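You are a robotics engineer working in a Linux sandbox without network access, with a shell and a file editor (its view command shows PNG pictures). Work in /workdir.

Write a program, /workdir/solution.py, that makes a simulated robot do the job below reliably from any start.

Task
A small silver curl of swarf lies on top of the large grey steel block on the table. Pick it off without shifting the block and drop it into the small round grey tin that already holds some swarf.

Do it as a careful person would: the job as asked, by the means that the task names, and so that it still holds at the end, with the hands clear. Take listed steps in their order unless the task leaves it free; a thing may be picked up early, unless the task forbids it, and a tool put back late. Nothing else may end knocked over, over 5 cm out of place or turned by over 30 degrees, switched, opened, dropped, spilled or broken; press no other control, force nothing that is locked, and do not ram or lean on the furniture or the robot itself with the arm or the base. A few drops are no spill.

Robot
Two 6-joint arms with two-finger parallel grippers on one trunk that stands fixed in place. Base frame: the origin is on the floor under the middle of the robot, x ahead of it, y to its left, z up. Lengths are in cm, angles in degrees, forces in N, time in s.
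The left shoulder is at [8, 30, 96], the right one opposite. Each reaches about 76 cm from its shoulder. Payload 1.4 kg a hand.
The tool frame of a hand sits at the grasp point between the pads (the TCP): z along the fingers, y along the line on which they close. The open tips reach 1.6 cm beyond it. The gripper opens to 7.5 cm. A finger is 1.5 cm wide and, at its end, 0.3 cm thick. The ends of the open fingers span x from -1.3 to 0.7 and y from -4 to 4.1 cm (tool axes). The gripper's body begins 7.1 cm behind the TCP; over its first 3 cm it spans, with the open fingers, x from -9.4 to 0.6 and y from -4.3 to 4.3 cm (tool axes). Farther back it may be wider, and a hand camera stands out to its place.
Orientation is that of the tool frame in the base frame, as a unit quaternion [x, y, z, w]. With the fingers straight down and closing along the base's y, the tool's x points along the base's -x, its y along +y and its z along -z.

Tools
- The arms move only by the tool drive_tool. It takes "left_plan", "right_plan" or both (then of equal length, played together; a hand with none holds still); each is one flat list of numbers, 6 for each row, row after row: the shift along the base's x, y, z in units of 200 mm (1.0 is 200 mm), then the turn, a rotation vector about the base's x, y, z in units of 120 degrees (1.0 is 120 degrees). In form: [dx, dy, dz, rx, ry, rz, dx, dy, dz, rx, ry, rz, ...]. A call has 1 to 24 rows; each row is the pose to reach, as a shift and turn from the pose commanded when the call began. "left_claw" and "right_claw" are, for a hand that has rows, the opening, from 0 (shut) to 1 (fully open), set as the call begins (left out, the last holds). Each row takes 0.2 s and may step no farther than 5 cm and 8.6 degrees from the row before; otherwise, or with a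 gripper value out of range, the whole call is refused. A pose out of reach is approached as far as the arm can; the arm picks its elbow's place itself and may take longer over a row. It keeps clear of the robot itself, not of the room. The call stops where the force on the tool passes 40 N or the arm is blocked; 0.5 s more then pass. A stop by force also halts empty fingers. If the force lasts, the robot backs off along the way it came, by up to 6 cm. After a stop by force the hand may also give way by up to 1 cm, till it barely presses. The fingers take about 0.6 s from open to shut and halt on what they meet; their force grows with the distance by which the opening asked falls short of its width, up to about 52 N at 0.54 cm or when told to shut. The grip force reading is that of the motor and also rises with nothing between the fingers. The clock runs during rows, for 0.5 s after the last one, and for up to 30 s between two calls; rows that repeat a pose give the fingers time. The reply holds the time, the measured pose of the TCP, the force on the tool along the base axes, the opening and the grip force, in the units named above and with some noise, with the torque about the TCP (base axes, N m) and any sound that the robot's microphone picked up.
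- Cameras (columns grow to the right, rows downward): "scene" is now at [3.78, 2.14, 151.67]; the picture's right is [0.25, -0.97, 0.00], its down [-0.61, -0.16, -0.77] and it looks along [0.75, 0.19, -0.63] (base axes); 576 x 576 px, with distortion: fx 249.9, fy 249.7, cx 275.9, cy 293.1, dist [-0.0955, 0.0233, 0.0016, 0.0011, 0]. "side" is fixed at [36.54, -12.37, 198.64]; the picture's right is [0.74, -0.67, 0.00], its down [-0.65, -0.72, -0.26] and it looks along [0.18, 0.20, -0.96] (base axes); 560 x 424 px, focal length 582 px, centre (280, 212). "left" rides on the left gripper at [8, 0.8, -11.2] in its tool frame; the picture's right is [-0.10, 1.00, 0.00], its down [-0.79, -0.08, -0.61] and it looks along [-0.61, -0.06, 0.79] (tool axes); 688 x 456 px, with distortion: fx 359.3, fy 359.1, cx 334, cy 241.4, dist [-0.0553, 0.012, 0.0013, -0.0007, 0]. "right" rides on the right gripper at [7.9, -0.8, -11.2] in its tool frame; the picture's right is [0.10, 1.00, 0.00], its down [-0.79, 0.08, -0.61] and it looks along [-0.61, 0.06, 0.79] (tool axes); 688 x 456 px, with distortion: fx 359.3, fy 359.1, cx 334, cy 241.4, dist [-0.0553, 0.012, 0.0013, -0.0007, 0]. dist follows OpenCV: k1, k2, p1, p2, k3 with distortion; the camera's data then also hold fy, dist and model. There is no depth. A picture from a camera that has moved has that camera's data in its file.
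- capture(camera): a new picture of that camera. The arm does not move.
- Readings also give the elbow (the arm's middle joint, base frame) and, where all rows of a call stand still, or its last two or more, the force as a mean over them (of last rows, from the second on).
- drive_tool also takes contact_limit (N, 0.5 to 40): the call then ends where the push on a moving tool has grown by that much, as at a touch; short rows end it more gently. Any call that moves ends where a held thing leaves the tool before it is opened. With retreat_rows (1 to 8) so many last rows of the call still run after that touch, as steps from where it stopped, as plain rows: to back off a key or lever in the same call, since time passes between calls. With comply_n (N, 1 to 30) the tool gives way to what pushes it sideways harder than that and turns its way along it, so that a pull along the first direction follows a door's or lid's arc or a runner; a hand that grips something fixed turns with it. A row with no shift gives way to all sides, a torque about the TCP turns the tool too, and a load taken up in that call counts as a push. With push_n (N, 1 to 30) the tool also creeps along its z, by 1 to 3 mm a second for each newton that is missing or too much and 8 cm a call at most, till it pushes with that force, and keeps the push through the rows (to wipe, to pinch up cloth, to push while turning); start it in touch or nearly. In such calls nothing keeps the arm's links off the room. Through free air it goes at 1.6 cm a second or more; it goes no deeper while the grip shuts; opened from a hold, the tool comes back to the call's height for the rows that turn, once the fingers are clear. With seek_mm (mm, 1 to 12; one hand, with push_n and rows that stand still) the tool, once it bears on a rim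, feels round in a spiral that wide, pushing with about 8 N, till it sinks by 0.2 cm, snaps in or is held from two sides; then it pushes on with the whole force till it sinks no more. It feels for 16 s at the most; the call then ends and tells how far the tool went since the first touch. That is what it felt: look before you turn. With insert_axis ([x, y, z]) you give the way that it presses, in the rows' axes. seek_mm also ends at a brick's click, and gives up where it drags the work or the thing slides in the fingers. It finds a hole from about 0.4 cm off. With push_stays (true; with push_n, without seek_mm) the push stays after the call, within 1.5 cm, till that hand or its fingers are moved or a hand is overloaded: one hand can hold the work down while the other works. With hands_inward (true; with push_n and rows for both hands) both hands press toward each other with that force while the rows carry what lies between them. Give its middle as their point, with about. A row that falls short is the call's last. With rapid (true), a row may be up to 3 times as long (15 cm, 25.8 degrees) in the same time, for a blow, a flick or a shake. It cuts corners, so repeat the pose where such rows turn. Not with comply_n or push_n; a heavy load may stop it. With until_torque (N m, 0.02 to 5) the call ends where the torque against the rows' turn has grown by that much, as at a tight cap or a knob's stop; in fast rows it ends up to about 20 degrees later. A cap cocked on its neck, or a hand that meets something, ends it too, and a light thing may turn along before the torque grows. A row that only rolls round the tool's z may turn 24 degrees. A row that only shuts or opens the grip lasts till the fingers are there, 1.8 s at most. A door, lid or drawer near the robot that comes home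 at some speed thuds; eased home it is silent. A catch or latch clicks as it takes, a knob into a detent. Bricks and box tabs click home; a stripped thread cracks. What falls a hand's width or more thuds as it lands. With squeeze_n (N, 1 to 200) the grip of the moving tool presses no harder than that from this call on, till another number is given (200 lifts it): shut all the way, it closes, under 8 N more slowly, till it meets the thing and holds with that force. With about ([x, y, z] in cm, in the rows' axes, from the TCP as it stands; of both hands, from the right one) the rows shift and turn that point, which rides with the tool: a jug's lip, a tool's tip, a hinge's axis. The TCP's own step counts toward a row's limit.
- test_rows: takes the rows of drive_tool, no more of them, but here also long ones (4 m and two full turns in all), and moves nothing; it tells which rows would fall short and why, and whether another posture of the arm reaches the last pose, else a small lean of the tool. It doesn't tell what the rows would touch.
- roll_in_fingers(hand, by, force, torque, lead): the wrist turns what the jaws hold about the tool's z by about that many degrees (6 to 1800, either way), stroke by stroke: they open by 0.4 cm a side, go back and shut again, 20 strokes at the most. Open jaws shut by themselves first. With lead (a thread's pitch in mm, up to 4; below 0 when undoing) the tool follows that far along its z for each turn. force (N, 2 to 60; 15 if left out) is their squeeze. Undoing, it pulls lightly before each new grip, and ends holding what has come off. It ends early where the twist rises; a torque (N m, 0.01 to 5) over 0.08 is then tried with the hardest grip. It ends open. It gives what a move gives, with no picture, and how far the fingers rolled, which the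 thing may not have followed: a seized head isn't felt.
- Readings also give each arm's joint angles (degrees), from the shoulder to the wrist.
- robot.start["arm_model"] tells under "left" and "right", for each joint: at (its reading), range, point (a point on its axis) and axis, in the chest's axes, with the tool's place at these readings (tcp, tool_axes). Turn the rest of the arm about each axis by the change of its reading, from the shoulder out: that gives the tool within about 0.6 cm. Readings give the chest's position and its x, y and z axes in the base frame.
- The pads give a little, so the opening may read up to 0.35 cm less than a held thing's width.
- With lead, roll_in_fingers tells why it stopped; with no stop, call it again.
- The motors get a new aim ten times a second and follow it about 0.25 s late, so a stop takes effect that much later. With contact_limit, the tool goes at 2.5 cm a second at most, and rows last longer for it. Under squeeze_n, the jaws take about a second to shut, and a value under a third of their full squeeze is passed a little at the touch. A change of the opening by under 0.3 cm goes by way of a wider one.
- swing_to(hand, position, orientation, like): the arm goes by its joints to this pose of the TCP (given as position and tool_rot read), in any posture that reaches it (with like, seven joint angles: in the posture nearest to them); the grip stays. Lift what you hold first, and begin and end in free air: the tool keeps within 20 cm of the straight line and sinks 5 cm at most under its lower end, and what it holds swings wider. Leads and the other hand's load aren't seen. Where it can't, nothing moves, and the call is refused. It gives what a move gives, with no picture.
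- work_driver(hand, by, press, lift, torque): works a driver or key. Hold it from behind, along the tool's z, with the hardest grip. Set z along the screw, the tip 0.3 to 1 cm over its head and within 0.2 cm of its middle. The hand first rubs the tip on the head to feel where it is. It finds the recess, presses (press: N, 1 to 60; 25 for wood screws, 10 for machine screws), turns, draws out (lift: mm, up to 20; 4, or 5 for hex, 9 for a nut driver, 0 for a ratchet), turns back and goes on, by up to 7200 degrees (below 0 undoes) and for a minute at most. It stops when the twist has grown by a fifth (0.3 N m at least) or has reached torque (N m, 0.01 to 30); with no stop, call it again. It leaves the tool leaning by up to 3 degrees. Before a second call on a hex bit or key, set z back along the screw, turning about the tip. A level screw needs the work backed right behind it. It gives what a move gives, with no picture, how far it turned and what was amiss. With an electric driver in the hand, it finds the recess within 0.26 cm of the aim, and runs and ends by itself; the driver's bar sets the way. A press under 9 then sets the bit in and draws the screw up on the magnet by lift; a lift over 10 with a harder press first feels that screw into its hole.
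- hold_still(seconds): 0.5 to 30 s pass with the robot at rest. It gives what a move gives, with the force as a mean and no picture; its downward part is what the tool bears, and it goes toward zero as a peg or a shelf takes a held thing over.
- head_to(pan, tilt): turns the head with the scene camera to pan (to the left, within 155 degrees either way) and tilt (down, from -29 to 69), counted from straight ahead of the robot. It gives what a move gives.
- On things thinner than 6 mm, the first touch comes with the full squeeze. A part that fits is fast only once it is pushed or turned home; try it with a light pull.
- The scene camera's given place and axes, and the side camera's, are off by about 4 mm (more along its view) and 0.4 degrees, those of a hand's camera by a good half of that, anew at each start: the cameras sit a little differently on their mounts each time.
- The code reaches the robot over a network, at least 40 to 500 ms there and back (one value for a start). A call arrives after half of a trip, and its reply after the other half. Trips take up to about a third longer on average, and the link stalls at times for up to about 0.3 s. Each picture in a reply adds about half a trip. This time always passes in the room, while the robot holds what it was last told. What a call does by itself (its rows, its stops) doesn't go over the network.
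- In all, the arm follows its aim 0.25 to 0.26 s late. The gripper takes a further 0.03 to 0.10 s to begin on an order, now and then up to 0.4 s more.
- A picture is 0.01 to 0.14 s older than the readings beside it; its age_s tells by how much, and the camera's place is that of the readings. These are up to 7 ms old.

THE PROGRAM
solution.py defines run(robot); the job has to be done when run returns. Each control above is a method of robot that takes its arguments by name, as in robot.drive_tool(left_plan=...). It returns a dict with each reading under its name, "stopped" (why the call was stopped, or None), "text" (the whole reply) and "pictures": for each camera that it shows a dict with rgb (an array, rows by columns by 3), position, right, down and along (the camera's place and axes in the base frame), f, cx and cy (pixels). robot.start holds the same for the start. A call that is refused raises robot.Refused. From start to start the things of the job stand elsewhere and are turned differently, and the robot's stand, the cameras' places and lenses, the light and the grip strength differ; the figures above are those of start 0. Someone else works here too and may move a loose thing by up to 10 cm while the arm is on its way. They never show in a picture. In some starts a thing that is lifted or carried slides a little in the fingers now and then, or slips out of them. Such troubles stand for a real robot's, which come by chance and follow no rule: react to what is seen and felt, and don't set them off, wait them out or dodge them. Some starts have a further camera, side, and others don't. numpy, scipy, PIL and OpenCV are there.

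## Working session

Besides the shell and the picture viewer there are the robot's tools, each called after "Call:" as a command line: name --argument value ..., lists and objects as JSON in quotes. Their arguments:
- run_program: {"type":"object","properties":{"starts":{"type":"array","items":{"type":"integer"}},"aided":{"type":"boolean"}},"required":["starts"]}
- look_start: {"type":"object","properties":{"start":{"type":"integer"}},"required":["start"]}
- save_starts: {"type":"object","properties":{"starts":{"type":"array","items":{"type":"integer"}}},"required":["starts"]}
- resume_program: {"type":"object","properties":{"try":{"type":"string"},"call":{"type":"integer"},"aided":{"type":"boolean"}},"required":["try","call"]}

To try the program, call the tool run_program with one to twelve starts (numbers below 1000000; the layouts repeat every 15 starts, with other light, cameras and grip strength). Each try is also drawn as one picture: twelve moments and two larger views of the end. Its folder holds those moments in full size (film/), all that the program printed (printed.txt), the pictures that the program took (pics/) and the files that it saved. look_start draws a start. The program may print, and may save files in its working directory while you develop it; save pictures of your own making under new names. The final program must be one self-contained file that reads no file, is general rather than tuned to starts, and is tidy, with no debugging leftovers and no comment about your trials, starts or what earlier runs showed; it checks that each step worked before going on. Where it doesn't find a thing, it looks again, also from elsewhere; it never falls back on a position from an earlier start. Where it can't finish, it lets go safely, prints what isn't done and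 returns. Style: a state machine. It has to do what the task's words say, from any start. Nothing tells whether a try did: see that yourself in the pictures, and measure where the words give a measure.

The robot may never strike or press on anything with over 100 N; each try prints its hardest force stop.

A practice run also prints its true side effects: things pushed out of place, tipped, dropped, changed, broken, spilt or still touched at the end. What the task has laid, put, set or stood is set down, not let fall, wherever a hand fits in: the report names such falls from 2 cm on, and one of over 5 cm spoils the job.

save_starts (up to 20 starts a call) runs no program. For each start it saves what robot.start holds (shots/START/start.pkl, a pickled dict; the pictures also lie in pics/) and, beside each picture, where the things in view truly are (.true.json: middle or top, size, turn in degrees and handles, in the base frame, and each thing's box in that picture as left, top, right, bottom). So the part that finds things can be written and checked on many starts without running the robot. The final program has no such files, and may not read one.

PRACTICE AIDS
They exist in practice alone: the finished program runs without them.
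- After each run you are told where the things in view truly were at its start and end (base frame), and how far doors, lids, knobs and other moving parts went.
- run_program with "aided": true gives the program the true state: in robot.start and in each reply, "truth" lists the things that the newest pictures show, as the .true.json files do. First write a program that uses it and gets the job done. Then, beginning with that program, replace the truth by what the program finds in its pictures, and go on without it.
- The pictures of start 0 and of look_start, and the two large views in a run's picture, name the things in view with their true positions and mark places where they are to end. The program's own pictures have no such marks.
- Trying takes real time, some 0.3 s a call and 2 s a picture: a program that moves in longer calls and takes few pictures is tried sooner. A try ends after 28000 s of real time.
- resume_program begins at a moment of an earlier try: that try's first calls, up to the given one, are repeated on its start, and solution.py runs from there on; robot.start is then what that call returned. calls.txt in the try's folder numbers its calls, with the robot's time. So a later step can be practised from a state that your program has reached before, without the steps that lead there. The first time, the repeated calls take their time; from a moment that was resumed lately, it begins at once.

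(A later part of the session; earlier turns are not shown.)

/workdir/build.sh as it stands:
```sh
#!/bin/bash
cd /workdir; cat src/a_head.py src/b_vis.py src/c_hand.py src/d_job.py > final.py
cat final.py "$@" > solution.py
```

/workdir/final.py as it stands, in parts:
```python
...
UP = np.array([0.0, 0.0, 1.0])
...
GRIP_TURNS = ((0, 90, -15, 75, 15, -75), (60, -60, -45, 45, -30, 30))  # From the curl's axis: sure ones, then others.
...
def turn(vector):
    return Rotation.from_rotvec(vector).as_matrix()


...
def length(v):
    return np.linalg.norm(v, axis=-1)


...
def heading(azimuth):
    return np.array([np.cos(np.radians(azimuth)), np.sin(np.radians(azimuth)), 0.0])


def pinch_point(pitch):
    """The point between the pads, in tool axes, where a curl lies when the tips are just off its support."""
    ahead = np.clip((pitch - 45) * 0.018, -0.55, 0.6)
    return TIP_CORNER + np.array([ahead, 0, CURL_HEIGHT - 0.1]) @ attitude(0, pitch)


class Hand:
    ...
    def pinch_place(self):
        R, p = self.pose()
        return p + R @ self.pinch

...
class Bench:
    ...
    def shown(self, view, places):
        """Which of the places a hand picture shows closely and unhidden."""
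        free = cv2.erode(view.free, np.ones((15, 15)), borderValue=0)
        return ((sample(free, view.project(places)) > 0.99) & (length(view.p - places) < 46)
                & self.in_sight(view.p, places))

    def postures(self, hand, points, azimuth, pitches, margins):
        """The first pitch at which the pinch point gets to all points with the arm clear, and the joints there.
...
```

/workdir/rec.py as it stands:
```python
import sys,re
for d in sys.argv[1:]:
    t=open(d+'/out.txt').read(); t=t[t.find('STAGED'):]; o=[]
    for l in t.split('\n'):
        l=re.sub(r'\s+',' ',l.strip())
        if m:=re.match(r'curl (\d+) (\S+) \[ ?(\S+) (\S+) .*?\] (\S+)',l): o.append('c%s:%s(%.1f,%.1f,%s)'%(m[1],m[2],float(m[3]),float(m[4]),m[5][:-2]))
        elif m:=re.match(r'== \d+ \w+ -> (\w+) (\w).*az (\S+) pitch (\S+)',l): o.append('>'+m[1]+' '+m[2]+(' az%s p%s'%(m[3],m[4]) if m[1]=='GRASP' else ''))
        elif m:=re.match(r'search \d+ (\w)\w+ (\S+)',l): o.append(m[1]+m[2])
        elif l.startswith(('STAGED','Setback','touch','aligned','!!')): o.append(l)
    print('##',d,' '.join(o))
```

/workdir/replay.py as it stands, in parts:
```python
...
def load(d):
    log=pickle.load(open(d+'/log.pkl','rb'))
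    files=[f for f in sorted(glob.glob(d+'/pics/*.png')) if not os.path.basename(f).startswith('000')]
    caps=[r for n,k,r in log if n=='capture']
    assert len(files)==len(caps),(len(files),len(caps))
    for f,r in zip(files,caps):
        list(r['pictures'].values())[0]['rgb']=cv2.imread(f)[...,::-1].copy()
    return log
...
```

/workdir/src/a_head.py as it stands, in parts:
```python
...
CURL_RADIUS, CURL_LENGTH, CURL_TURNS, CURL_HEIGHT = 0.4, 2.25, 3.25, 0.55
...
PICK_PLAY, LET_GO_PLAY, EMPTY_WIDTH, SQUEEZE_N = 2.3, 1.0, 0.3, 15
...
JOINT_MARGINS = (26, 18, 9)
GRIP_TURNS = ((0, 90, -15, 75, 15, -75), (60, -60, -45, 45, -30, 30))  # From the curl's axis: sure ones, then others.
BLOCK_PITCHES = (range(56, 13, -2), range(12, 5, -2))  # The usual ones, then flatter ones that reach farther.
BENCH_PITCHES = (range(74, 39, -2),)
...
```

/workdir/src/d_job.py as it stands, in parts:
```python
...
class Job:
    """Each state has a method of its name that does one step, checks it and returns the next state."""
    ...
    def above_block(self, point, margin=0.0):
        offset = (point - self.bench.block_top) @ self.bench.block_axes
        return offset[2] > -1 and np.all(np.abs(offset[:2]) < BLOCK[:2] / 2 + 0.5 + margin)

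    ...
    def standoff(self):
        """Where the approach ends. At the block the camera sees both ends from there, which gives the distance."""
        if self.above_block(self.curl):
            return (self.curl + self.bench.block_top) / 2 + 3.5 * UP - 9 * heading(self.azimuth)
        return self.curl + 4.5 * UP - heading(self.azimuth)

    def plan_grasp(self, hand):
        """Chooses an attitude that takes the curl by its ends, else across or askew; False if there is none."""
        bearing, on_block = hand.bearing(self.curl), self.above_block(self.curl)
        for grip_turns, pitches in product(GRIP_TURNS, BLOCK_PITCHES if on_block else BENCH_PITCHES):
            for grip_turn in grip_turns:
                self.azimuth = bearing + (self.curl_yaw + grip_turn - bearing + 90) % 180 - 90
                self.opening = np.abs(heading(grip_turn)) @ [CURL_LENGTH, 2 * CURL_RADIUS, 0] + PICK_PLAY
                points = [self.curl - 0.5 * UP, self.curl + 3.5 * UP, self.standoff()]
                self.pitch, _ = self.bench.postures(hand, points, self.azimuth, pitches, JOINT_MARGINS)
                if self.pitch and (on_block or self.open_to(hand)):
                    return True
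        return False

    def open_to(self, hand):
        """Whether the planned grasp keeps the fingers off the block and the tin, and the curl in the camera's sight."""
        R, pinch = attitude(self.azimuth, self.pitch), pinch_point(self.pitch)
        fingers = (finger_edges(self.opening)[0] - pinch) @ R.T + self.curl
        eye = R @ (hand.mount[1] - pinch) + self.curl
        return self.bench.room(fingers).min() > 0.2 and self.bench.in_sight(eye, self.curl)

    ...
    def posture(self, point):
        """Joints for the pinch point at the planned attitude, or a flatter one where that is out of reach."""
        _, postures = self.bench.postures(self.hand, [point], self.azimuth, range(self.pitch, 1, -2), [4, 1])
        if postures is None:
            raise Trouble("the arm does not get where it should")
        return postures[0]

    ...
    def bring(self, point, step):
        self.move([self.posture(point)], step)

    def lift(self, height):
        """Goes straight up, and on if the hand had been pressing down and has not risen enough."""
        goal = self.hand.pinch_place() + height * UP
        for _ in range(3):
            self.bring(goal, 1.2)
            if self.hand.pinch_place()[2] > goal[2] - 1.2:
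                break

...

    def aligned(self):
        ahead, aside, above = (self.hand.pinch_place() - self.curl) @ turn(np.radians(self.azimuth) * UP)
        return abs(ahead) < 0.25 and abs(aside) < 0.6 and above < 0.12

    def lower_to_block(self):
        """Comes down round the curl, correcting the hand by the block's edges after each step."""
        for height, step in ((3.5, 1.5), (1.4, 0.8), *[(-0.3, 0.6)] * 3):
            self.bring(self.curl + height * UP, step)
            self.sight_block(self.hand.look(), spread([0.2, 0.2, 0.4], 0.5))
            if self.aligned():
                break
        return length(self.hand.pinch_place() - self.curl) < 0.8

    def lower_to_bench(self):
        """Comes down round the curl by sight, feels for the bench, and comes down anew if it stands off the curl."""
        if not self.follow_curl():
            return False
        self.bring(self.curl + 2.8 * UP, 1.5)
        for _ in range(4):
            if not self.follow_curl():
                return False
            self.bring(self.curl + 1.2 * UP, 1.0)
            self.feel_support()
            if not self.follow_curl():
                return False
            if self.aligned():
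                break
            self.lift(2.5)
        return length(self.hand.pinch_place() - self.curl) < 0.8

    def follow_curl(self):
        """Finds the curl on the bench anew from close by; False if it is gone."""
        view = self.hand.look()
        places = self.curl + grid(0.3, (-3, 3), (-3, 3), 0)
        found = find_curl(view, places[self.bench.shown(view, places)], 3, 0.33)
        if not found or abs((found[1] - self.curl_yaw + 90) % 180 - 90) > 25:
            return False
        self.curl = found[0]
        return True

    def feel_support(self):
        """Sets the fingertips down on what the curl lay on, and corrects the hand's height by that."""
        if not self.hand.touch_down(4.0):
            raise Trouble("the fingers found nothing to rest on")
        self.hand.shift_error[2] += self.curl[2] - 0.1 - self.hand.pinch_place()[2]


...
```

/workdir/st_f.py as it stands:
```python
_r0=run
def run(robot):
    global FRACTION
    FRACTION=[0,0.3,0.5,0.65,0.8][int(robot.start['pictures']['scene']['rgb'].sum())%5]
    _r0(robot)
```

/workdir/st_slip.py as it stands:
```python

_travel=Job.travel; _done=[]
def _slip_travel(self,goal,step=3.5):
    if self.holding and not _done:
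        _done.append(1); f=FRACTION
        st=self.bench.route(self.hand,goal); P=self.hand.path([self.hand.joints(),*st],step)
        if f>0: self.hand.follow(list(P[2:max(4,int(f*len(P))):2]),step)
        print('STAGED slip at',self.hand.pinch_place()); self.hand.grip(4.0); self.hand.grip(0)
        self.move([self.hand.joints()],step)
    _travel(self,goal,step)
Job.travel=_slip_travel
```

Call:
run_program --starts '[46,59,53,47]'

```text
start 46: the program ran to its end; ended at 324 s after 138 calls; force stops 0; side effects: none; picture: runs/026_start46/film.png
truly, at the start (base frame, cm): swarf curl middle [54.4, 14.0, 107.1], turned -90.0 degrees; swarf tin middle [50.5, -8.0, 92.5], turned 20.0 degrees; swarf curl middle [51.2, -9.9, 90.9], turned 11.0 degrees; large grey steel block middle [56.1, 20.0, 98.3], turned -90.0 degrees; swarf curl middle [51.0, -8.5, 90.9], turned 17.0 degrees; swarf curl middle [50.3, -7.3, 90.9], turned 23.0 degrees; swarf curl middle [50.1, -6.0, 90.9], turned 29.0 degrees; red T-handle vice wrench middle [66.0, -5.1, 91.2], turned -85.0 degrees; paint brush middle [73.0, -36.0, 90.8], turned -82.0 degrees
truly, at the end (base frame, cm): swarf curl middle [53.1, -3.5, 90.5], turned 20.0 degrees; swarf tin middle [50.5, -8.0, 92.5], turned 20.0 degrees; large grey steel block middle [56.1, 20.0, 98.3], turned -90.0 degrees; swarf curl middle [51.2, -9.9, 90.9], turned 11.0 degrees; swarf curl middle [51.0, -8.5, 90.9], turned 17.0 degrees
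Setback: the curl slipped out of the fingers.
Setback: the arm does not get where it should.
Setback: the arm does not get where it should.
Setback: the arm does not get where it should.
Setback: the fingers did not get hold of the curl.
Setback: no hand can take the curl from where it lies to the tin.
Not done: the curl has not been put into the tin, as no hand can take the curl from where it lies to the tin.

start 59: the program ran to its end; ended at 175 s after 77 calls; force stops 0; side effects: none; picture: runs/026_start59/film.png
truly, at the start (base frame, cm): swarf curl middle [52.0, 9.0, 107.1], turned -90.0 degrees; swarf tin middle [43.5, -18.6, 92.5], turned 159.0 degrees; swarf curl middle [42.5, -20.4, 90.9], turned 168.0 degrees; swarf curl middle [43.3, -19.3, 90.9], turned 162.0 degrees; swarf curl middle [43.5, -17.9, 90.9], turned 156.0 degrees; swarf curl middle [44.2, -16.7, 90.9], turned 150.0 degrees; large grey steel block middle [53.7, 15.0, 98.3], turned -90.0 degrees; red T-handle vice wrench middle [63.6, -10.1, 91.2], turned -85.0 degrees; paint brush middle [68.0, -41.0, 90.8], turned -82.0 degrees
truly, at the end (base frame, cm): swarf curl middle [43.8, -19.6, 92.0], turned 156.0 degrees; swarf tin middle [43.5, -18.6, 92.5], turned 159.0 degrees; swarf curl middle [42.5, -20.4, 90.9], turned 168.0 degrees; swarf curl middle [43.3, -19.3, 90.9], turned 162.0 degrees; swarf curl middle [43.5, -17.9, 90.9], turned 156.0 degrees; swarf curl middle [44.2, -16.7, 90.9], turned 150.0 degrees; large grey steel block middle [53.7, 15.0, 98.3], turned -90.0 degrees; paint brush middle [68.0, -41.0, 90.8], turned -82.0 degrees; blue shop rag middle [72.2, 51.8, 90.1], its own corners [[60.6, 62.7, 90.1], [61.2, 40.9, 90.1], [83.2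, 41.4, 90.1], [82.6, 63.2, 90.1]], 100% lying open
Setback: the curl slipped out of the fingers.
Done: the curl is in the tin.

start 53: the program ran to its end; ended at 313 s after 174 calls; force stops 0; side effects: none; picture: runs/026_start53/film.png
truly, at the start (base frame, cm): swarf curl middle [49.2, 9.0, 107.1], turned -90.0 degrees; swarf tin middle [42.3, -9.3, 92.5], turned -54.0 degrees; swarf curl middle [40.7, -10.5, 90.9], turned -63.0 degrees; swarf curl middle [42.0, -9.9, 90.9], turned -57.0 degrees; swarf curl middle [42.9, -8.9, 90.9], turned -51.0 degrees; swarf curl middle [44.1, -8.3, 90.9], turned -45.0 degrees; large grey steel block middle [50.9, 15.0, 98.3], turned -90.0 degrees; red T-handle vice wrench middle [60.8, -10.1, 91.2], turned -85.0 degrees; paint brush middle [68.0, -41.0, 90.8], turned -82.0 degrees
truly, at the end (base frame, cm): swarf curl middle [43.3, -8.9, 92.0], turned -151.0 degrees; swarf tin middle [42.3, -9.3, 92.5], turned -54.0 degrees; large grey steel block middle [50.9, 15.0, 98.3], turned -90.0 degrees; swarf curl middle [40.7, -10.5, 90.9], turned -63.0 degrees; swarf curl middle [41.9, -10.0, 90.9], turned -57.0 degrees; paint brush middle [68.0, -41.0, 90.8], turned -82.0 degrees; swarf curl middle [42.9, -8.9, 90.9], turned -51.0 degrees; swarf curl middle [44.1, -8.3, 90.9], turned -45.0 degrees
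Setback: the curl slipped out of the fingers.
Setback: the fingers did not get hold of the curl.
Done: the curl is in the tin.

start 47: the program ran to its end; ended at 212 s after 90 calls; force stops 0; side effects: none; picture: runs/026_start47/film.png
truly, at the start (base frame, cm): swarf tin middle [49.5, -15.5, 92.5], turned 178.0 degrees; paint brush middle [68.0, -41.0, 90.8], turned -82.0 degrees; large grey steel block middle [69.2, 15.0, 98.3], turned -90.0 degrees
truly, at the end (base frame, cm): swarf curl middle [84.2, -6.8, 90.5], turned -24.0 degrees; swarf tin middle [49.5, -15.5, 92.5], turned 178.0 degrees; paint brush middle [68.0, -41.0, 90.8], turned -82.0 degrees; blue shop rag middle [72.2, 51.8, 90.1], its own corners [[60.6, 62.7, 90.1], [61.2, 40.9, 90.1], [83.2, 41.4, 90.1], [82.6, 63.2, 90.1]], 100% lying open
truly, parts that move: front vice jaw slides from -12 (shut) to 22 (open) mm: 0.4 at the start, 0.4 to 0.4 on the way, 0.4 at the end; red plate lock lever turns from 0 (shut) to 60 (open) degrees: 0 at the start, 0 to 0 on the way, 0 at the end; brass vice spindle turns from -3960 (shut) to 2160 (open) degrees: -65 at the start, -65 to -65 on the way, -65 at the end; back vice jaw slides from -12 (shut) to 22 (open) mm: 0.4 at the start, 0.4 to 0.4 on the way, 0.4 at the end
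Setback: the curl slipped out of the fingers.
Setback: the curl was found neither on the block nor on the bench.
Not done: the curl has not been put into the tin, as the curl was found neither on the block nor on the bench.
```

```bash
cd /workdir && python3 rec.py runs/026_start46 runs/026_start53 | cut -c1-1900; python3 rec.py runs/026_start47 | cut -c1-700
```

```text
## runs/026_start46 STAGED slip at [ 53.08 -1.34 107.08] !! 30 heard: thud Setback: the curl slipped out of the fingers. >SEARCH_BENCH l c41:0.63(51.9,-1.2,-18) t0.84 c44:0.75(52.0,-1.4,-21) >APPROACH r >GRASP l az-81 p52 c52:0.44(52.5,-1.7,-21) Setback: the arm does not get where it should. >SEARCH_BENCH l c59:0.63(51.9,-1.0,-18) t0.87 c62:0.75(52.1,-1.4,-21) >APPROACH r >GRASP l az-81 p52 c69:0.45(52.6,-1.4,-21) Setback: the arm does not get where it should. >SEARCH_BENCH l c76:0.67(52.0,-1.0,-18) t0.87 c79:0.71(52.2,-1.4,-21) >APPROACH r >GRASP l az-81 p52 c86:0.39(52.6,-1.4,-21) Setback: the arm does not get where it should. >SEARCH_BENCH l c93:0.62(52.0,-1.1,-21) t0.90 c96:0.71(52.1,-1.4,-24) >APPROACH r >GRASP l az-69 p54 c102:0.52(52.6,-1.5,-24) c105:0.55(52.5,-1.4,-18) touch 112 True [52.38 -1.5 90.71] c113:0.49(52.4,-1.0,-24) aligned False [ 0.25 -0.49 -0.16] c116:0.50(52.4,-1.0,-24) touch 123 True [52.31 -0.92 90.44] c124:0.49(52.5,-0.8,-24) aligned True [-0. -0.18 -0.17] Setback: the fingers did not get hold of the curl. >SEARCH_BENCH l c133:0.72(53.1,-3.4,-69) t0.84 c136:0.73(53.2,-3.6,-69) >APPROACH r Setback: no hand can take the curl from where it lies to the tin. >FAILED r
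## runs/026_start53 STAGED slip at [ 43.96 -4.95 106.47] !! 29 heard: thud Setback: the curl slipped out of the fingers. >SEARCH_BENCH l c40:0.67(38.7,5.7,-36) t0.99 c43:0.67(38.3,5.8,-36) >APPROACH r >GRASP r az54 p68 c47:0.61(38.4,5.0,-36) c50:0.52(38.5,4.8,-39) touch 60 True [38.53 4.77 89.94] c61:0.39(39.2,5.9,-36) aligned False [-0.69 -1.18 -0.12] c64:0.57(38.6,5.2,-36) touch 72 True [38.52 5.29 90.44] c73:0.50(39.1,6.1,-42) aligned False [-0.55 -0.88 -0.12] c76:0.51(38.6,5.4,-36) touch 84 True [38.6 5.37 90.43] c85:0.46(39.1,6.0,-42) aligned False [-0.48 -0.71 -0.11] c88:0.51(38.6,5.5,-39) touch 96 True [38.6 5.53 90.45] c97:0.47(39.1,6.1,-42) aligned False [-0.48 -0.66 -0.09] Setback: the fingers did not get hold of the curl. >SEARCH_BENCH l c107:0.58(38.1,5.9,-33) t0.90 c110:0.74(38.5,5.9,-36) >APPROACH l >GRASP r az54 p68 c116:0.58(38.9,5.5,-36) c119:0.45(38.8,5.4,-36) touch 127 True [38.96 5.49 90.6 ] c128:0.50(39.3,6.0,-42) aligned False [-0.34 -0.61 -0.14] c131:0.51(38.7,5.3,-39) touch 139 True [38.79 5.36 90.43] c140:0.40(39.2,6.0,-42) aligned False [-0.41 -0.7 -0.1 ] c143:0.51(38.7,5.3,-36) touch 152 True [38.74 5.5 90.39] c153:0.46(38.7,5.6,-39) aligned True [ 0.05 -0.18 -0.11] >CARRY r t0.86 >RELEASE r t0.88 >CHECK r t0.87 c172:0.43(54.5,-5.9,-87) >DONE r
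## runs/026_start47 STAGED slip at [ 63.2 -0.32 111.15] !! 30 heard: thud, thud Setback: the curl slipped out of the fingers. >SEARCH_BENCH l c41:0.35(73.4,-11.9,3) c44:0.40(73.4,-14.4,30) c49:0.30(73.9,3.3,78) c54:0.37(72.9,-3.2,-81) c59:0.39(68.0,22.8,15) c64:0.35(73.7,-5.0,78) c67:0.37(45.2,-13.8,-6) c72:0.36(69.3,4.1,66) c77:0.32(75.0,-15.8,81) c80:0.31(68.2,-31.7,-3) c85:0.34(52.0,-24.9,-84) c88:0.32(68.3,5.6,81) Setback: the curl was found neither on the block nor on the bench. >FAILED l
```

```bash
cd /workdir && python3 rec.py runs/026_start59 | cut -c1-700; python3 - <<'EOF'
p='src/d_job.py'; t=open(p).read()
def rep(a,b,n=1):
    global t
    assert t.count(a)==n,(t.count(a),a); t=t.replace(a,b)
def between(a,b,new):
    global t
    i=t.index(a); j=t.index(b,i); t=t[:i]+new+t[j:]
rep('''        for grip_turns, pitches in product(GRIP_TURNS''','''        spare = 0 if on_block else heading(bearing)  # Over the bench the hand cannot flatten to reach farther.
        for grip_turns, pitches in product(GRIP_TURNS''')
rep("points = [self.curl - 0.5 * UP, self.curl + 3.5 * UP, self.standoff()]","points = [self.curl - 0.5 * UP, self.curl + 3.5 * UP + spare, self.standoff()]")
between('    def aligned(self):','    def lower_to_block','''    def aligned(self, slack=0.0):
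        """Whether the curl lies between the fingertips. One that lies along them leaves more play ahead."""
        ahead, aside, above = (self.hand.pinch_place() - self.curl) @ turn(np.radians(self.azimuth) * UP)
        play = 0.25 + 0.75 * heading(self.azimuth - self.curl_yaw)[1] ** 2
        return abs(ahead) < play + slack and abs(aside) < 0.6 + slack and above < 0.12 + slack

''')
rep("return length(self.hand.pinch_place() - self.curl) < 0.8","return self.aligned(slack=0.4)",2)
open(p,'w').write(t)
EOF
./build.sh trace.py st_slip.py st_f.py; awk 'length>120' final.py; python3 - <<'EOF'
exec(open('final.py').read())
import pickle,types
np.set_printoptions(precision=0,suppress=True)
d=pickle.load(open('shots/1/start.pkl','rb')); J=Job(types.SimpleNamespace(start=d)); B=J.bench
B.block_axes,B.block_top,B.tin_rim=np.eye(3),np.r_[56.1,20,106.6],np.r_[50.5,-8,95]
for yaw in (-18,-21,-24,-30):
  for h in J.hands:
    J.hand=h; J.curl,J.curl_yaw=np.array([52.0,-1.4,90.55]),yaw; ok=J.plan_grasp(h)
    if ok:
        h.pinch=pinch_point(J.pitch); out=[]
        for dx in (0,.6):
            for z in (2.8,0):
                try: out.append(J.posture(J.curl+[dx,0,z]))
                except Trouble: out.append(None)
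        print(yaw,h.side,J.azimuth,J.pitch,*out)
    else: print(yaw,h.side,None)
EOF
```

```text
## runs/026_start59 STAGED slip at [ 52.24 9.13 109.84] Setback: the curl slipped out of the fingers. >SEARCH_BLOCK l b0.96 c37:0.41(53.8,16.3,-6) b0.95 c42:0.75(52.2,9.4,3) >APPROACH l b0.96 >GRASP l az3 p42 b0.95 aligned False [-0.04 -0.37 3.07] b0.92 aligned False [-0.09 0.08 1.31] b0.98 aligned True [0.05 0.11 0.06] >CARRY l t0.97 >RELEASE l t0.93 >CHECK l t0.90 c74:0.37(30.3,-24.5,39) >DONE l
-18 left -63.0 54 [ 30.  45.  53.  50.  72. -27.] [ 30.  45.  60.  43.  72. -27.] [ 30.  47.  50.  52.  71. -28.] [ 30.  47.  57.  45.  71. -28.]
-18 right None
-21 left -66.0 52 [ 30.  44.  56.  48.  69. -30.] [ 30.  44.  63.  41.  69. -30.] [ 29.  46.  53.  49.  68. -30.] [ 29.  46.  60.  43.  68. -30.]
-21 right None
-24 left -69.0 52 [ 29.  45.  54.  50.  67. -33.] [ 29.  45.  60.  43.  67. -33.] [ 29.  47.  50.  52.  67. -33.] [ 29.  47.  58.  45.  67. -33.]
-24 right None
-30 left -60.0 54 [ 31.  44.  55.  48.  73. -24.] [ 31.  44.  62.  42.  73. -24.] [ 30.  46.  52.  50.  73. -25.] [ 30.  46.  59.  43.  73. -25.]
-30 right None
```

```bash
cd /workdir && printf '\nFRACTION=0.6\n' > st_g.py && ./build.sh trace.py st_slip.py st_g.py
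```

```text
(no output)
```

Call:
run_program --starts '[74,78,81,85]'

```text
start 74: the program ran to its end; ended at 329 s after 184 calls; force stops 0; side effects: none; picture: runs/027_start74/film.png
truly, at the start (base frame, cm): swarf curl middle [52.0, 9.0, 107.1], turned -90.0 degrees; swarf tin middle [43.5, -18.6, 92.5], turned 159.0 degrees; swarf curl middle [42.5, -20.4, 90.9], turned 168.0 degrees; swarf curl middle [43.3, -19.3, 90.9], turned 162.0 degrees; swarf curl middle [43.5, -17.9, 90.9], turned 156.0 degrees; swarf curl middle [44.2, -16.7, 90.9], turned 150.0 degrees; large grey steel block middle [53.7, 15.0, 98.3], turned -90.0 degrees; red T-handle vice wrench middle [63.6, -10.1, 91.2], turned -85.0 degrees; paint brush middle [68.0, -41.0, 90.8], turned -82.0 degrees
truly, at the end (base frame, cm): swarf curl middle [49.4, -6.5, 90.5], turned -117.0 degrees; swarf tin middle [43.5, -18.6, 92.5], turned 159.0 degrees; swarf curl middle [42.5, -20.4, 90.9], turned 168.0 degrees; swarf curl middle [43.3, -19.3, 90.9], turned 162.0 degrees; swarf curl middle [43.5, -17.9, 90.9], turned 156.0 degrees; swarf curl middle [44.2, -16.7, 90.9], turned 150.0 degrees; large grey steel block middle [53.7, 15.0, 98.3], turned -90.0 degrees; paint brush middle [68.0, -41.0, 90.8], turned -82.0 degrees; blue shop rag middle [72.2, 51.8, 90.1], its own corners [[60.6, 62.7, 90.1], [61.2, 40.9, 90.1], [83.2, 41.4, 90.1], [82.6, 63.2, 90.1]], 100% lying open
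Setback: the curl slipped out of the fingers.
Setback: the fingers did not get hold of the curl.
Setback: the fingers did not get hold of the curl.
Setback: the fingers did not get hold of the curl.
Setback: the fingers did not get hold of the curl.
Setback: the fingers did not get hold of the curl.
Not done: the curl has not been put into the tin, as the fingers did not get hold of the curl.

start 78: the program ran to its end; ended at 443 s after 216 calls; force stops 0; side effects: none; picture: runs/027_start78/film.png
truly, at the start (base frame, cm): swarf curl middle [66.4, 9.0, 107.1], turned -90.0 degrees; swarf tin middle [52.1, -10.8, 92.5], turned 137.0 degrees; swarf curl middle [50.5, -12.1, 90.9], turned 146.0 degrees; swarf curl middle [51.6, -11.3, 90.9], turned 140.0 degrees; swarf curl middle [52.3, -10.1, 90.9], turned 134.0 degrees; swarf curl middle [53.5, -9.3, 90.9], turned 128.0 degrees; paint brush middle [68.0, -41.0, 90.8], turned -82.0 degrees; large grey steel block middle [68.1, 15.0, 98.3], turned -90.0 degrees
truly, at the end (base frame, cm): swarf curl middle [58.5, -1.2, 90.5], turned 146.0 degrees; swarf tin middle [52.1, -10.8, 92.5], turned 137.0 degrees; paint brush middle [68.0, -41.0, 90.8], turned -82.0 degrees; swarf curl middle [50.5, -12.1, 90.9], turned 146.0 degrees; swarf curl middle [51.6, -11.3, 90.9], turned 140.0 degrees; swarf curl middle [52.3, -10.1, 90.9], turned 134.0 degrees; blue shop rag middle [72.2, 51.8, 90.1], its own corners [[60.6, 62.7, 90.1], [61.2, 40.9, 90.1], [83.2, 41.4, 90.1], [82.6, 63.2, 90.1]], 100% lying open
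truly, parts that move: front vice jaw slides from -12 (shut) to 22 (open) mm: 0.4 at the start, 0.4 to 0.4 on the way, 0.4 at the end; red plate lock lever turns from 0 (shut) to 60 (open) degrees: 0 at the start, 0 to 0 on the way, 0 at the end; brass vice spindle turns from -3960 (shut) to 2160 (open) degrees: -65 at the start, -65 to -65 on the way, -65 at the end; back vice jaw slides from -12 (shut) to 22 (open) mm: 0.4 at the start, 0.4 to 0.4 on the way, 0.4 at the end
Setback: the curl slipped out of the fingers.
Setback: the curl was not found on the block.
Setback: the fingers did not get hold of the curl.
Setback: the fingers did not get hold of the curl.
Setback: the fingers did not get hold of the curl.
Setback: the fingers did not get hold of the curl.
Setback: the fingers did not get hold of the curl.
Not done: the curl has not been put into the tin, as the fingers did not get hold of the curl.

start 81: the program ran to its end; ended at 135 s after 53 calls; force stops 0; side effects: none; picture: runs/027_start81/film.png
truly, at the start (base frame, cm): swarf curl middle [63.3, 16.1, 107.1], turned -90.0 degrees; swarf tin middle [46.3, 9.5, 92.5], turned 111.0 degrees; swarf curl middle [44.3, 9.0, 90.9], turned 120.0 degrees; swarf curl middle [45.6, 9.2, 90.9], turned 114.0 degrees; swarf curl middle [46.8, 10.0, 90.9], turned 108.0 degrees; swarf curl middle [48.2, 10.2, 90.9], turned 102.0 degrees; large grey steel block middle [65.0, 22.1, 98.3], turned -90.0 degrees
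truly, at the end (base frame, cm): swarf curl middle [50.0, 14.7, 90.5], turned 26.0 degrees; swarf tin middle [46.3, 9.5, 92.5], turned 111.0 degrees; swarf curl middle [44.3, 9.0, 90.9], turned 120.0 degrees; swarf curl middle [46.8, 10.0, 90.9], turned 108.0 degrees; swarf curl middle [45.6, 9.2, 90.9], turned 114.0 degrees; swarf curl middle [48.2, 10.2, 90.9], turned 102.0 degrees; large grey steel block middle [65.0, 22.1, 98.3], turned -90.0 degrees
truly, parts that move: front vice jaw slides from -12 (shut) to 22 (open) mm: 0.4 at the start, 0.4 to 0.4 on the way, 0.4 at the end
Setback: the curl slipped out of the fingers.
Setback: no hand can take the curl from where it lies to the tin.
Not done: the curl has not been put into the tin, as no hand can take the curl from where it lies to the tin.

start 85: the program ran to its end; ended at 247 s after 110 calls; force stops 0; side effects: none; picture: runs/027_start85/film.png
truly, at the start (base frame, cm): swarf curl middle [64.6, 9.0, 107.1], turned -90.0 degrees; swarf tin middle [54.5, -14.3, 92.5], turned -153.0 degrees; swarf curl middle [55.2, -16.3, 90.9], turned -144.0 degrees; swarf curl middle [53.9, -13.9, 90.9], turned -156.0 degrees; swarf curl middle [54.8, -14.9, 90.9], turned -150.0 degrees; swarf curl middle [53.6, -12.5, 90.9], turned -162.0 degrees; paint brush middle [68.0, -41.0, 90.8], turned -82.0 degrees; large grey steel block middle [66.3, 15.0, 98.3], turned -90.0 degrees
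truly, at the end (base frame, cm): swarf curl middle [66.4, 0.3, 90.5], turned 45.0 degrees; swarf tin middle [54.5, -14.3, 92.5], turned -153.0 degrees; paint brush middle [68.0, -41.0, 90.8], turned -82.0 degrees; swarf curl middle [55.2, -16.3, 90.9], turned -144.0 degrees; swarf curl middle [54.8, -14.9, 90.9], turned -150.0 degrees; swarf curl middle [53.9, -13.9, 90.9], turned -156.0 degrees; swarf curl middle [53.6, -12.5, 90.9], turned -162.0 degrees
truly, parts that move: front vice jaw slides from -12 (shut) to 22 (open) mm: 0.4 at the start, 0.4 to 0.4 on the way, 0.4 at the end; red plate lock lever turns from 0 (shut) to 60 (open) degrees: 0 at the start, 0 to 0 on the way, 0 at the end; brass vice spindle turns from -3960 (shut) to 2160 (open) degrees: -65 at the start, -65 to -65 on the way, -65 at the end
Setback: the curl slipped out of the fingers.
Setback: the fingers did not get hold of the curl.
Setback: no hand can take the curl from where it lies to the tin.
Not done: the curl has not been put into the tin, as no hand can take the curl from where it lies to the tin.
```

```bash
cd /workdir && ./build.sh && python3 rec.py runs/027_start74 | cut -c1-1500; python3 rec.py runs/027_start78 | cut -c1-1700; python3 rec.py runs/027_start85 | cut -c1-900
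```

```text
## runs/027_start74 STAGED slip at [ 50.17 -6.71 107.13] !! 29 heard: thud Setback: the curl slipped out of the fingers. >SEARCH_BENCH l c40:0.70(48.2,-6.1,-27) t1.00 c43:0.74(49.5,-6.6,-30) >APPROACH r >GRASP r az-30 p52 c47:0.61(51.0,-7.1,-30) c50:0.63(51.2,-7.2,-21) touch 55 True [51.19 -7.22 91.71] c56:0.42(54.9,-11.4,0) Setback: the fingers did not get hold of the curl. >SEARCH_BENCH l c65:0.63(48.2,-6.1,-27) t1.00 c68:0.72(49.5,-6.6,-30) >APPROACH r >GRASP r az-30 p52 c72:0.60(50.8,-7.5,-27) c75:0.46(51.4,-7.3,-30) touch 80 True [51.31 -7.35 91.72] c81:0.51(49.2,-6.3,-33) aligned False [ 2.02 -0.98 -0.11] c84:0.62(49.4,-6.4,-30) touch 92 True [49.46 -6.34 90.53] c93:0.27(47.2,-2.5,18) Setback: the fingers did not get hold of the curl. >SEARCH_BENCH l c102:0.73(48.2,-6.1,-27) t1.00 c105:0.70(49.7,-6.4,-30) >APPROACH r >GRASP r az-30 p50 c109:0.56(51.3,-7.3,-24) c112:0.52(51.3,-7.3,-21) touch 117 True [51.42 -7.2 91.75] c118:0.39(55.1,-6.9,69) Setback: the fingers did not get hold of the curl. >SEARCH_BENCH l c127:0.70(48.1,-6.1,-27) t1.00 c130:0.76(49.5,-6.6,-30) >APPROACH r >GRASP r az-30 p52 c134:0.60(51.1,-7.2,-24) c137:0.62(51.2,-7.2,-24) touch 142 True [51.25 -7.28 91.69] c143:0.49(49.2,-6.3,-33) aligned False [ 2.06 -0.95 -0.14] c146:0.59(49.4,-6.4,-30) touch 154 True [49.47 -6.28 90.52] c155:0.26(53.4,-10.8,48) Setback: the fingers did not get hold of the curl. >SEARCH_BENCH l c164:0.70(48.2,-6.2,-27) t1.00 c167:0.72(49.7,-6.4,-30) >APPROACH r >GRASP r az-30 p50 c
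## runs/027_start78 STAGED slip at [ 60.85 0.02 110.1 ] !! 29 heard: thud Setback: the curl slipped out of the fingers. >SEARCH_BLOCK l b0.98 c39:0.35(68.1,19.8,-69) b0.98 c43:0.38(71.3,18.9,-75) b0.98 c47:0.38(63.5,5.7,6) Setback: the curl was not found on the block. >SEARCH_BENCH l c50:0.57(55.8,-0.6,51) t0.94 c53:0.64(56.0,-0.7,51) >APPROACH l >GRASP r az-9 p46 c59:0.79(55.9,-0.4,54) c62:0.81(55.9,-0.4,54) touch 71 True [55.87 -0.55 90.09] c72:0.81(55.7,-0.1,57) aligned True [ 0.14 -0.49 -0.09] aligned True [ 0.14 -0.49 -0.09] Setback: the fingers did not get hold of the curl. >SEARCH_BENCH l c81:0.67(58.4,-1.6,60) t0.97 c84:0.70(58.5,-1.8,57) >APPROACH r >GRASP r az-3 p46 c88:0.65(56.9,-2.1,63) c91:0.81(56.1,-1.8,60) touch 100 True [56.28 -1.66 90.33] c101:0.40(54.1,-1.5,66) aligned False [ 2.06 -0.18 -0.1 ] c104:0.62(55.9,-1.6,66) touch 115 True [56.07 -1.55 89.79] c116:0.79(56.7,-1.5,57) aligned True [-0.67 -0.02 -0.09] aligned True [-0.67 -0.02 -0.09] Setback: the fingers did not get hold of the curl. >SEARCH_BENCH l c125:0.67(58.3,-1.6,57) t0.93 c128:0.68(58.6,-1.7,57) >APPROACH r >GRASP r az-3 p46 c132:0.75(57.3,-2.0,60) c135:0.81(57.0,-2.0,57) touch 146 True [57.16 -1.97 89.97] c147:0.78(56.7,-1.8,60) aligned True [ 0.4 -0.21 -0.12] aligned True [ 0.4 -0.21 -0.12] Setback: the fingers did not get hold of the curl. >SEARCH_BENCH l c156:0.63(58.6,-1.9,60) t0.92 c159:0.65(58.6,-1.9,60) >APPROACH r >GRASP r az0.0 p46 c163:0.64(57.0,-2.3,63) c166:0.81(56.6,-2.3,60) touch 179 True [56.79 -2.23 89.71] c180:0.71(56.8,-1.9,63) aligned True [-0.04 -0.28 -0.1 ] aligned True [-0.04 -0.28 -0.1 ] Setback: the fingers did not get hold of the curl. >SEARCH_BENCH l c189:0.67(58.
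## runs/027_start85 STAGED slip at [ 60.21 -0.18 109.26] !! 29 heard: thud Setback: the curl slipped out of the fingers. >SEARCH_BENCH l c40:0.77(59.1,-1.0,-24) t0.91 c43:0.82(60.0,-1.1,-24) >APPROACH r >GRASP r az21 p46 c47:0.59(60.4,-1.4,-30) c50:0.52(60.7,-1.0,-24) touch 59 True [61.33 -0.59 90.52] c60:0.56(60.2,-1.1,-27) aligned False [ 1.08 0.45 -0.11] c63:0.53(60.4,-1.2,-30) touch 71 True [60.55 -1.15 90.52] c72:0.55(59.9,-1.6,-27) aligned False [ 0.62 0.45 -0.14] c75:0.55(60.3,-1.4,-30) touch 83 True [60.45 -1.2 90.43] c84:0.58(60.0,-1.6,-27) aligned True [ 0.42 0.35 -0.12] aligned True [ 0.42 0.35 -0.12] Setback: the fingers did not get hold of the curl. >SEARCH_BENCH l c93:0.79(63.9,-0.3,-51) t0.35 c98:0.32(65.3,-1.1,-39) t0.36 c101:0.41(65.8,-0.2,-45) c104:0.46(66.6,-0.7,-27) t0.47 c108:0.67(65.3,0.2,-48) >APPROACH r Setback: no hand can take the curl from where it lies to the 
```

```bash
cd /workdir && python3 - <<'EOF'
from replay import *
ims=[]
for d,calls in (('runs/027_start78',(72,116,147)),('runs/027_start74',(84,93)),('runs/027_start85',(84,))):
    log=load(d)
    for c in calls:
        img=list(log[c][2]['pictures'].values())[0]['rgb'][...,::-1]; im=img[120:300,215:455].astype(float)
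        im=cv2.resize((255*np.clip(im/np.percentile(im,99),0,1)**.8).astype(np.uint8),None,fx=1.8,fy=1.8,interpolation=cv2.INTER_CUBIC)
        cv2.putText(im,d[-2:]+' call %d'%c,(4,16),0,.55,(0,255,255),2); ims.append(im)
cv2.imwrite('view/touch.png',np.vstack([np.hstack(ims[:3]),np.hstack(ims[3:])]))
EOF
```

```text
(no output)
```

View /workdir/view/touch.png

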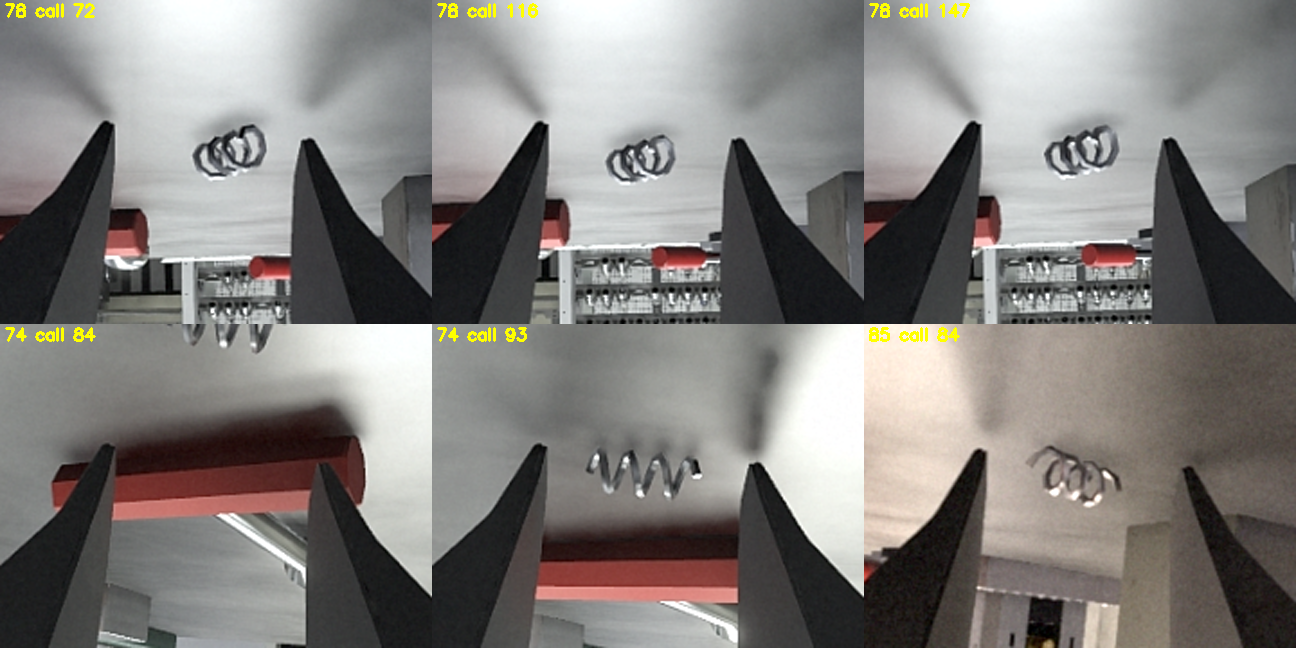

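```bash
cd /workdir && python3 - <<'EOF'
p='src/d_job.py'; t=open(p).read()
def rep(a,b,n=1):
    global t
    assert t.count(a)==n,(t.count(a),a); t=t.replace(a,b)
def between(a,b,new):
    global t
    i=t.index(a); j=t.index(b,i); t=t[:i]+new+t[j:]
between('    def plan_grasp','    def open_to','''    def plan_grasp(self, hand):
        """Chooses an attitude that takes the curl by its ends or, failing that, across; False if there is none."""
        bearing, on_block = hand.bearing(self.curl), self.above_block(self.curl)
        spare = 0 if on_block else heading(bearing)  # Over the bench the hand cannot flatten to reach farther.
        for pitches, grip_turn in product(BLOCK_PITCHES if on_block else BENCH_PITCHES, GRIP_TURNS):
            self.azimuth = bearing + (self.curl_yaw + grip_turn - bearing + 90) % 180 - 90
            self.opening = np.abs(heading(grip_turn)) @ [CURL_LENGTH, 2 * CURL_RADIUS, 0] + PICK_PLAY
            points = [self.curl - 0.5 * UP, self.curl + 3.5 * UP + spare, self.standoff()]
            self.pitch, _ = self.bench.postures(hand, points, self.azimuth, pitches, JOINT_MARGINS)
            if self.pitch and (on_block or self.open_to(hand)):
                return True
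        return False

''')
between('    def lower_to_bench','    def follow_curl','''    def lower_to_bench(self):
        """Comes down round the curl by sight, and anew if the bench is not felt at the height that was assumed."""
        for _ in range(4):
            if not self.follow_curl():
                break
            self.bring(self.curl + 1.5 * UP, 1.0)
            if abs(self.feel_support()) < 0.2 and self.aligned(slack=0.2):
                return True
            self.lift(3)
        return False

''')
rep("places[self.bench.shown(view, places)], 3, 0.33)","places[self.bench.shown(view, places)], 6, 0.33)")
rep('''and corrects the hand's height by that."""''','''and corrects the hand's height; returns by how much."""''')
rep('''        self.hand.shift_error[2] += self.curl[2] - 0.1 - self.hand.pinch_place()[2]
''','''        correction = self.curl[2] - 0.1 - self.hand.pinch_place()[2]
        self.hand.shift_error[2] += correction
        return correction
''')
open(p,'w').write(t)
p='src/a_head.py'; t=open(p).read()
between('GRIP_TURNS','BLOCK_PITCHES',"GRIP_TURNS = (0, 90, -15, 75, 15, -75)  # Between the curl's axis and the line on which the fingers close.\n")
open(p,'w').write(t)
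EOF
./build.sh trace.py st_slip.py st_g.py; awk 'length>120' final.py; cat > short.py <<'EOF'
EOF
rm short.py
```

```text
(no output)
```

Call:
run_program --starts '[74,83,80]'

```text
start 74: the program ran to its end; ended at 166 s after 85 calls; force stops 0; side effects: none; picture: runs/028_start74/film.png
truly, at the start (base frame, cm): swarf curl middle [52.0, 9.0, 107.1], turned -90.0 degrees; swarf tin middle [43.5, -18.6, 92.5], turned 159.0 degrees; swarf curl middle [42.5, -20.4, 90.9], turned 168.0 degrees; swarf curl middle [43.3, -19.3, 90.9], turned 162.0 degrees; swarf curl middle [43.5, -17.9, 90.9], turned 156.0 degrees; swarf curl middle [44.2, -16.7, 90.9], turned 150.0 degrees; large grey steel block middle [53.7, 15.0, 98.3], turned -90.0 degrees; red T-handle vice wrench middle [63.6, -10.1, 91.2], turned -85.0 degrees; paint brush middle [68.0, -41.0, 90.8], turned -82.0 degrees
truly, at the end (base frame, cm): swarf curl middle [44.0, -18.2, 92.0], turned -81.0 degrees; swarf tin middle [43.5, -18.6, 92.5], turned 159.0 degrees; swarf curl middle [42.5, -20.4, 90.9], turned 168.0 degrees; swarf curl middle [43.2, -19.3, 90.9], turned 162.0 degrees; swarf curl middle [43.5, -17.9, 90.9], turned 156.0 degrees; swarf curl middle [44.2, -16.7, 90.9], turned 150.0 degrees; large grey steel block middle [53.7, 15.0, 98.3], turned -90.0 degrees; paint brush middle [68.0, -41.0, 90.8], turned -82.0 degrees; blue shop rag middle [72.2, 51.8, 90.1], its own corners [[60.6, 62.7, 90.1], [61.2, 40.9, 90.1], [83.2, 41.4, 90.1], [82.6, 63.2, 90.1]], 100% lying open
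Setback: the curl slipped out of the fingers.
Done: the curl is in the tin.

start 83: the program ran to its end; ended at 182 s after 76 calls; force stops 0; side effects: none; picture: runs/028_start83/film.png
truly, at the start (base frame, cm): swarf curl middle [49.2, 9.0, 107.1], turned -90.0 degrees; swarf tin middle [42.3, -9.3, 92.5], turned -54.0 degrees; swarf curl middle [40.7, -10.5, 90.9], turned -63.0 degrees; swarf curl middle [42.0, -9.9, 90.9], turned -57.0 degrees; swarf curl middle [42.9, -8.9, 90.9], turned -51.0 degrees; swarf curl middle [44.1, -8.3, 90.9], turned -45.0 degrees; large grey steel block middle [50.9, 15.0, 98.3], turned -90.0 degrees; red T-handle vice wrench middle [60.8, -10.1, 91.2], turned -85.0 degrees; paint brush middle [68.0, -41.0, 90.8], turned -82.0 degrees
truly, at the end (base frame, cm): swarf curl middle [42.8, -9.8, 92.0], turned -59.0 degrees; swarf tin middle [42.3, -9.8, 92.5], turned -55.0 degrees; large grey steel block middle [50.9, 15.0, 98.3], turned -90.0 degrees; swarf curl middle [40.7, -10.8, 90.9], turned -64.0 degrees; swarf curl middle [42.0, -10.3, 90.9], turned -58.0 degrees; swarf curl middle [42.9, -9.2, 90.9], turned -52.0 degrees; paint brush middle [68.0, -41.0, 90.8], turned -82.0 degrees; swarf curl middle [44.2, -8.7, 90.9], turned -46.0 degrees
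Setback: the curl slipped out of the fingers.
Done: the curl is in the tin.

start 80: the program ran to its end; ended at 113 s after 45 calls; force stops 0; side effects: none; picture: runs/028_start80/film.png
truly, at the start (base frame, cm): swarf curl middle [47.8, 4.0, 107.1], turned -90.0 degrees; swarf tin middle [42.1, -11.5, 92.5], turned 57.0 degrees; swarf curl middle [41.5, -11.1, 90.9], turned 60.0 degrees; swarf curl middle [43.8, -12.6, 90.9], turned 48.0 degrees; swarf curl middle [42.8, -11.6, 90.9], turned 54.0 degrees; swarf curl middle [40.5, -10.1, 90.9], turned 66.0 degrees; large grey steel block middle [49.5, 10.0, 98.3], turned -90.0 degrees; red T-handle vice wrench middle [59.4, -15.1, 91.2], turned -85.0 degrees; paint brush middle [68.0, -46.0, 90.8], turned -82.0 degrees; blue shop rag middle [72.2, 46.8, 90.1], its own corners [[60.6, 57.7, 90.1], [61.2, 35.9, 90.1], [83.2, 36.4, 90.1], [82.6, 58.2, 90.1]], 100% lying open
truly, at the end (base frame, cm): swarf curl middle [44.2, -4.8, 90.5], turned -128.0 degrees; swarf tin middle [42.1, -11.5, 92.5], turned 57.0 degrees; swarf curl middle [43.8, -12.6, 90.9], turned 48.0 degrees; swarf curl middle [42.8, -11.6, 90.9], turned 54.0 degrees; swarf curl middle [41.5, -11.1, 90.9], turned 60.0 degrees; swarf curl middle [40.5, -10.1, 90.9], turned 66.0 degrees; large grey steel block middle [49.5, 10.0, 98.3], turned -90.0 degrees; paint brush middle [68.0, -46.0, 90.8], turned -82.0 degrees; red T-handle vice wrench middle [59.4, -15.1, 91.2], turned -85.0 degrees; blue shop rag middle [72.2, 46.8, 90.1], its own corners [[60.6, 57.7, 90.1], [61.2, 35.9, 90.1], [83.2, 36.4, 90.1], [82.6, 58.2, 90.1]], 100% lying open
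Setback: the curl slipped out of the fingers.
Setback: no hand can take the curl from where it lies to the tin.
Not done: the curl has not been put into the tin, as no hand can take the curl from where it lies to the tin.
```

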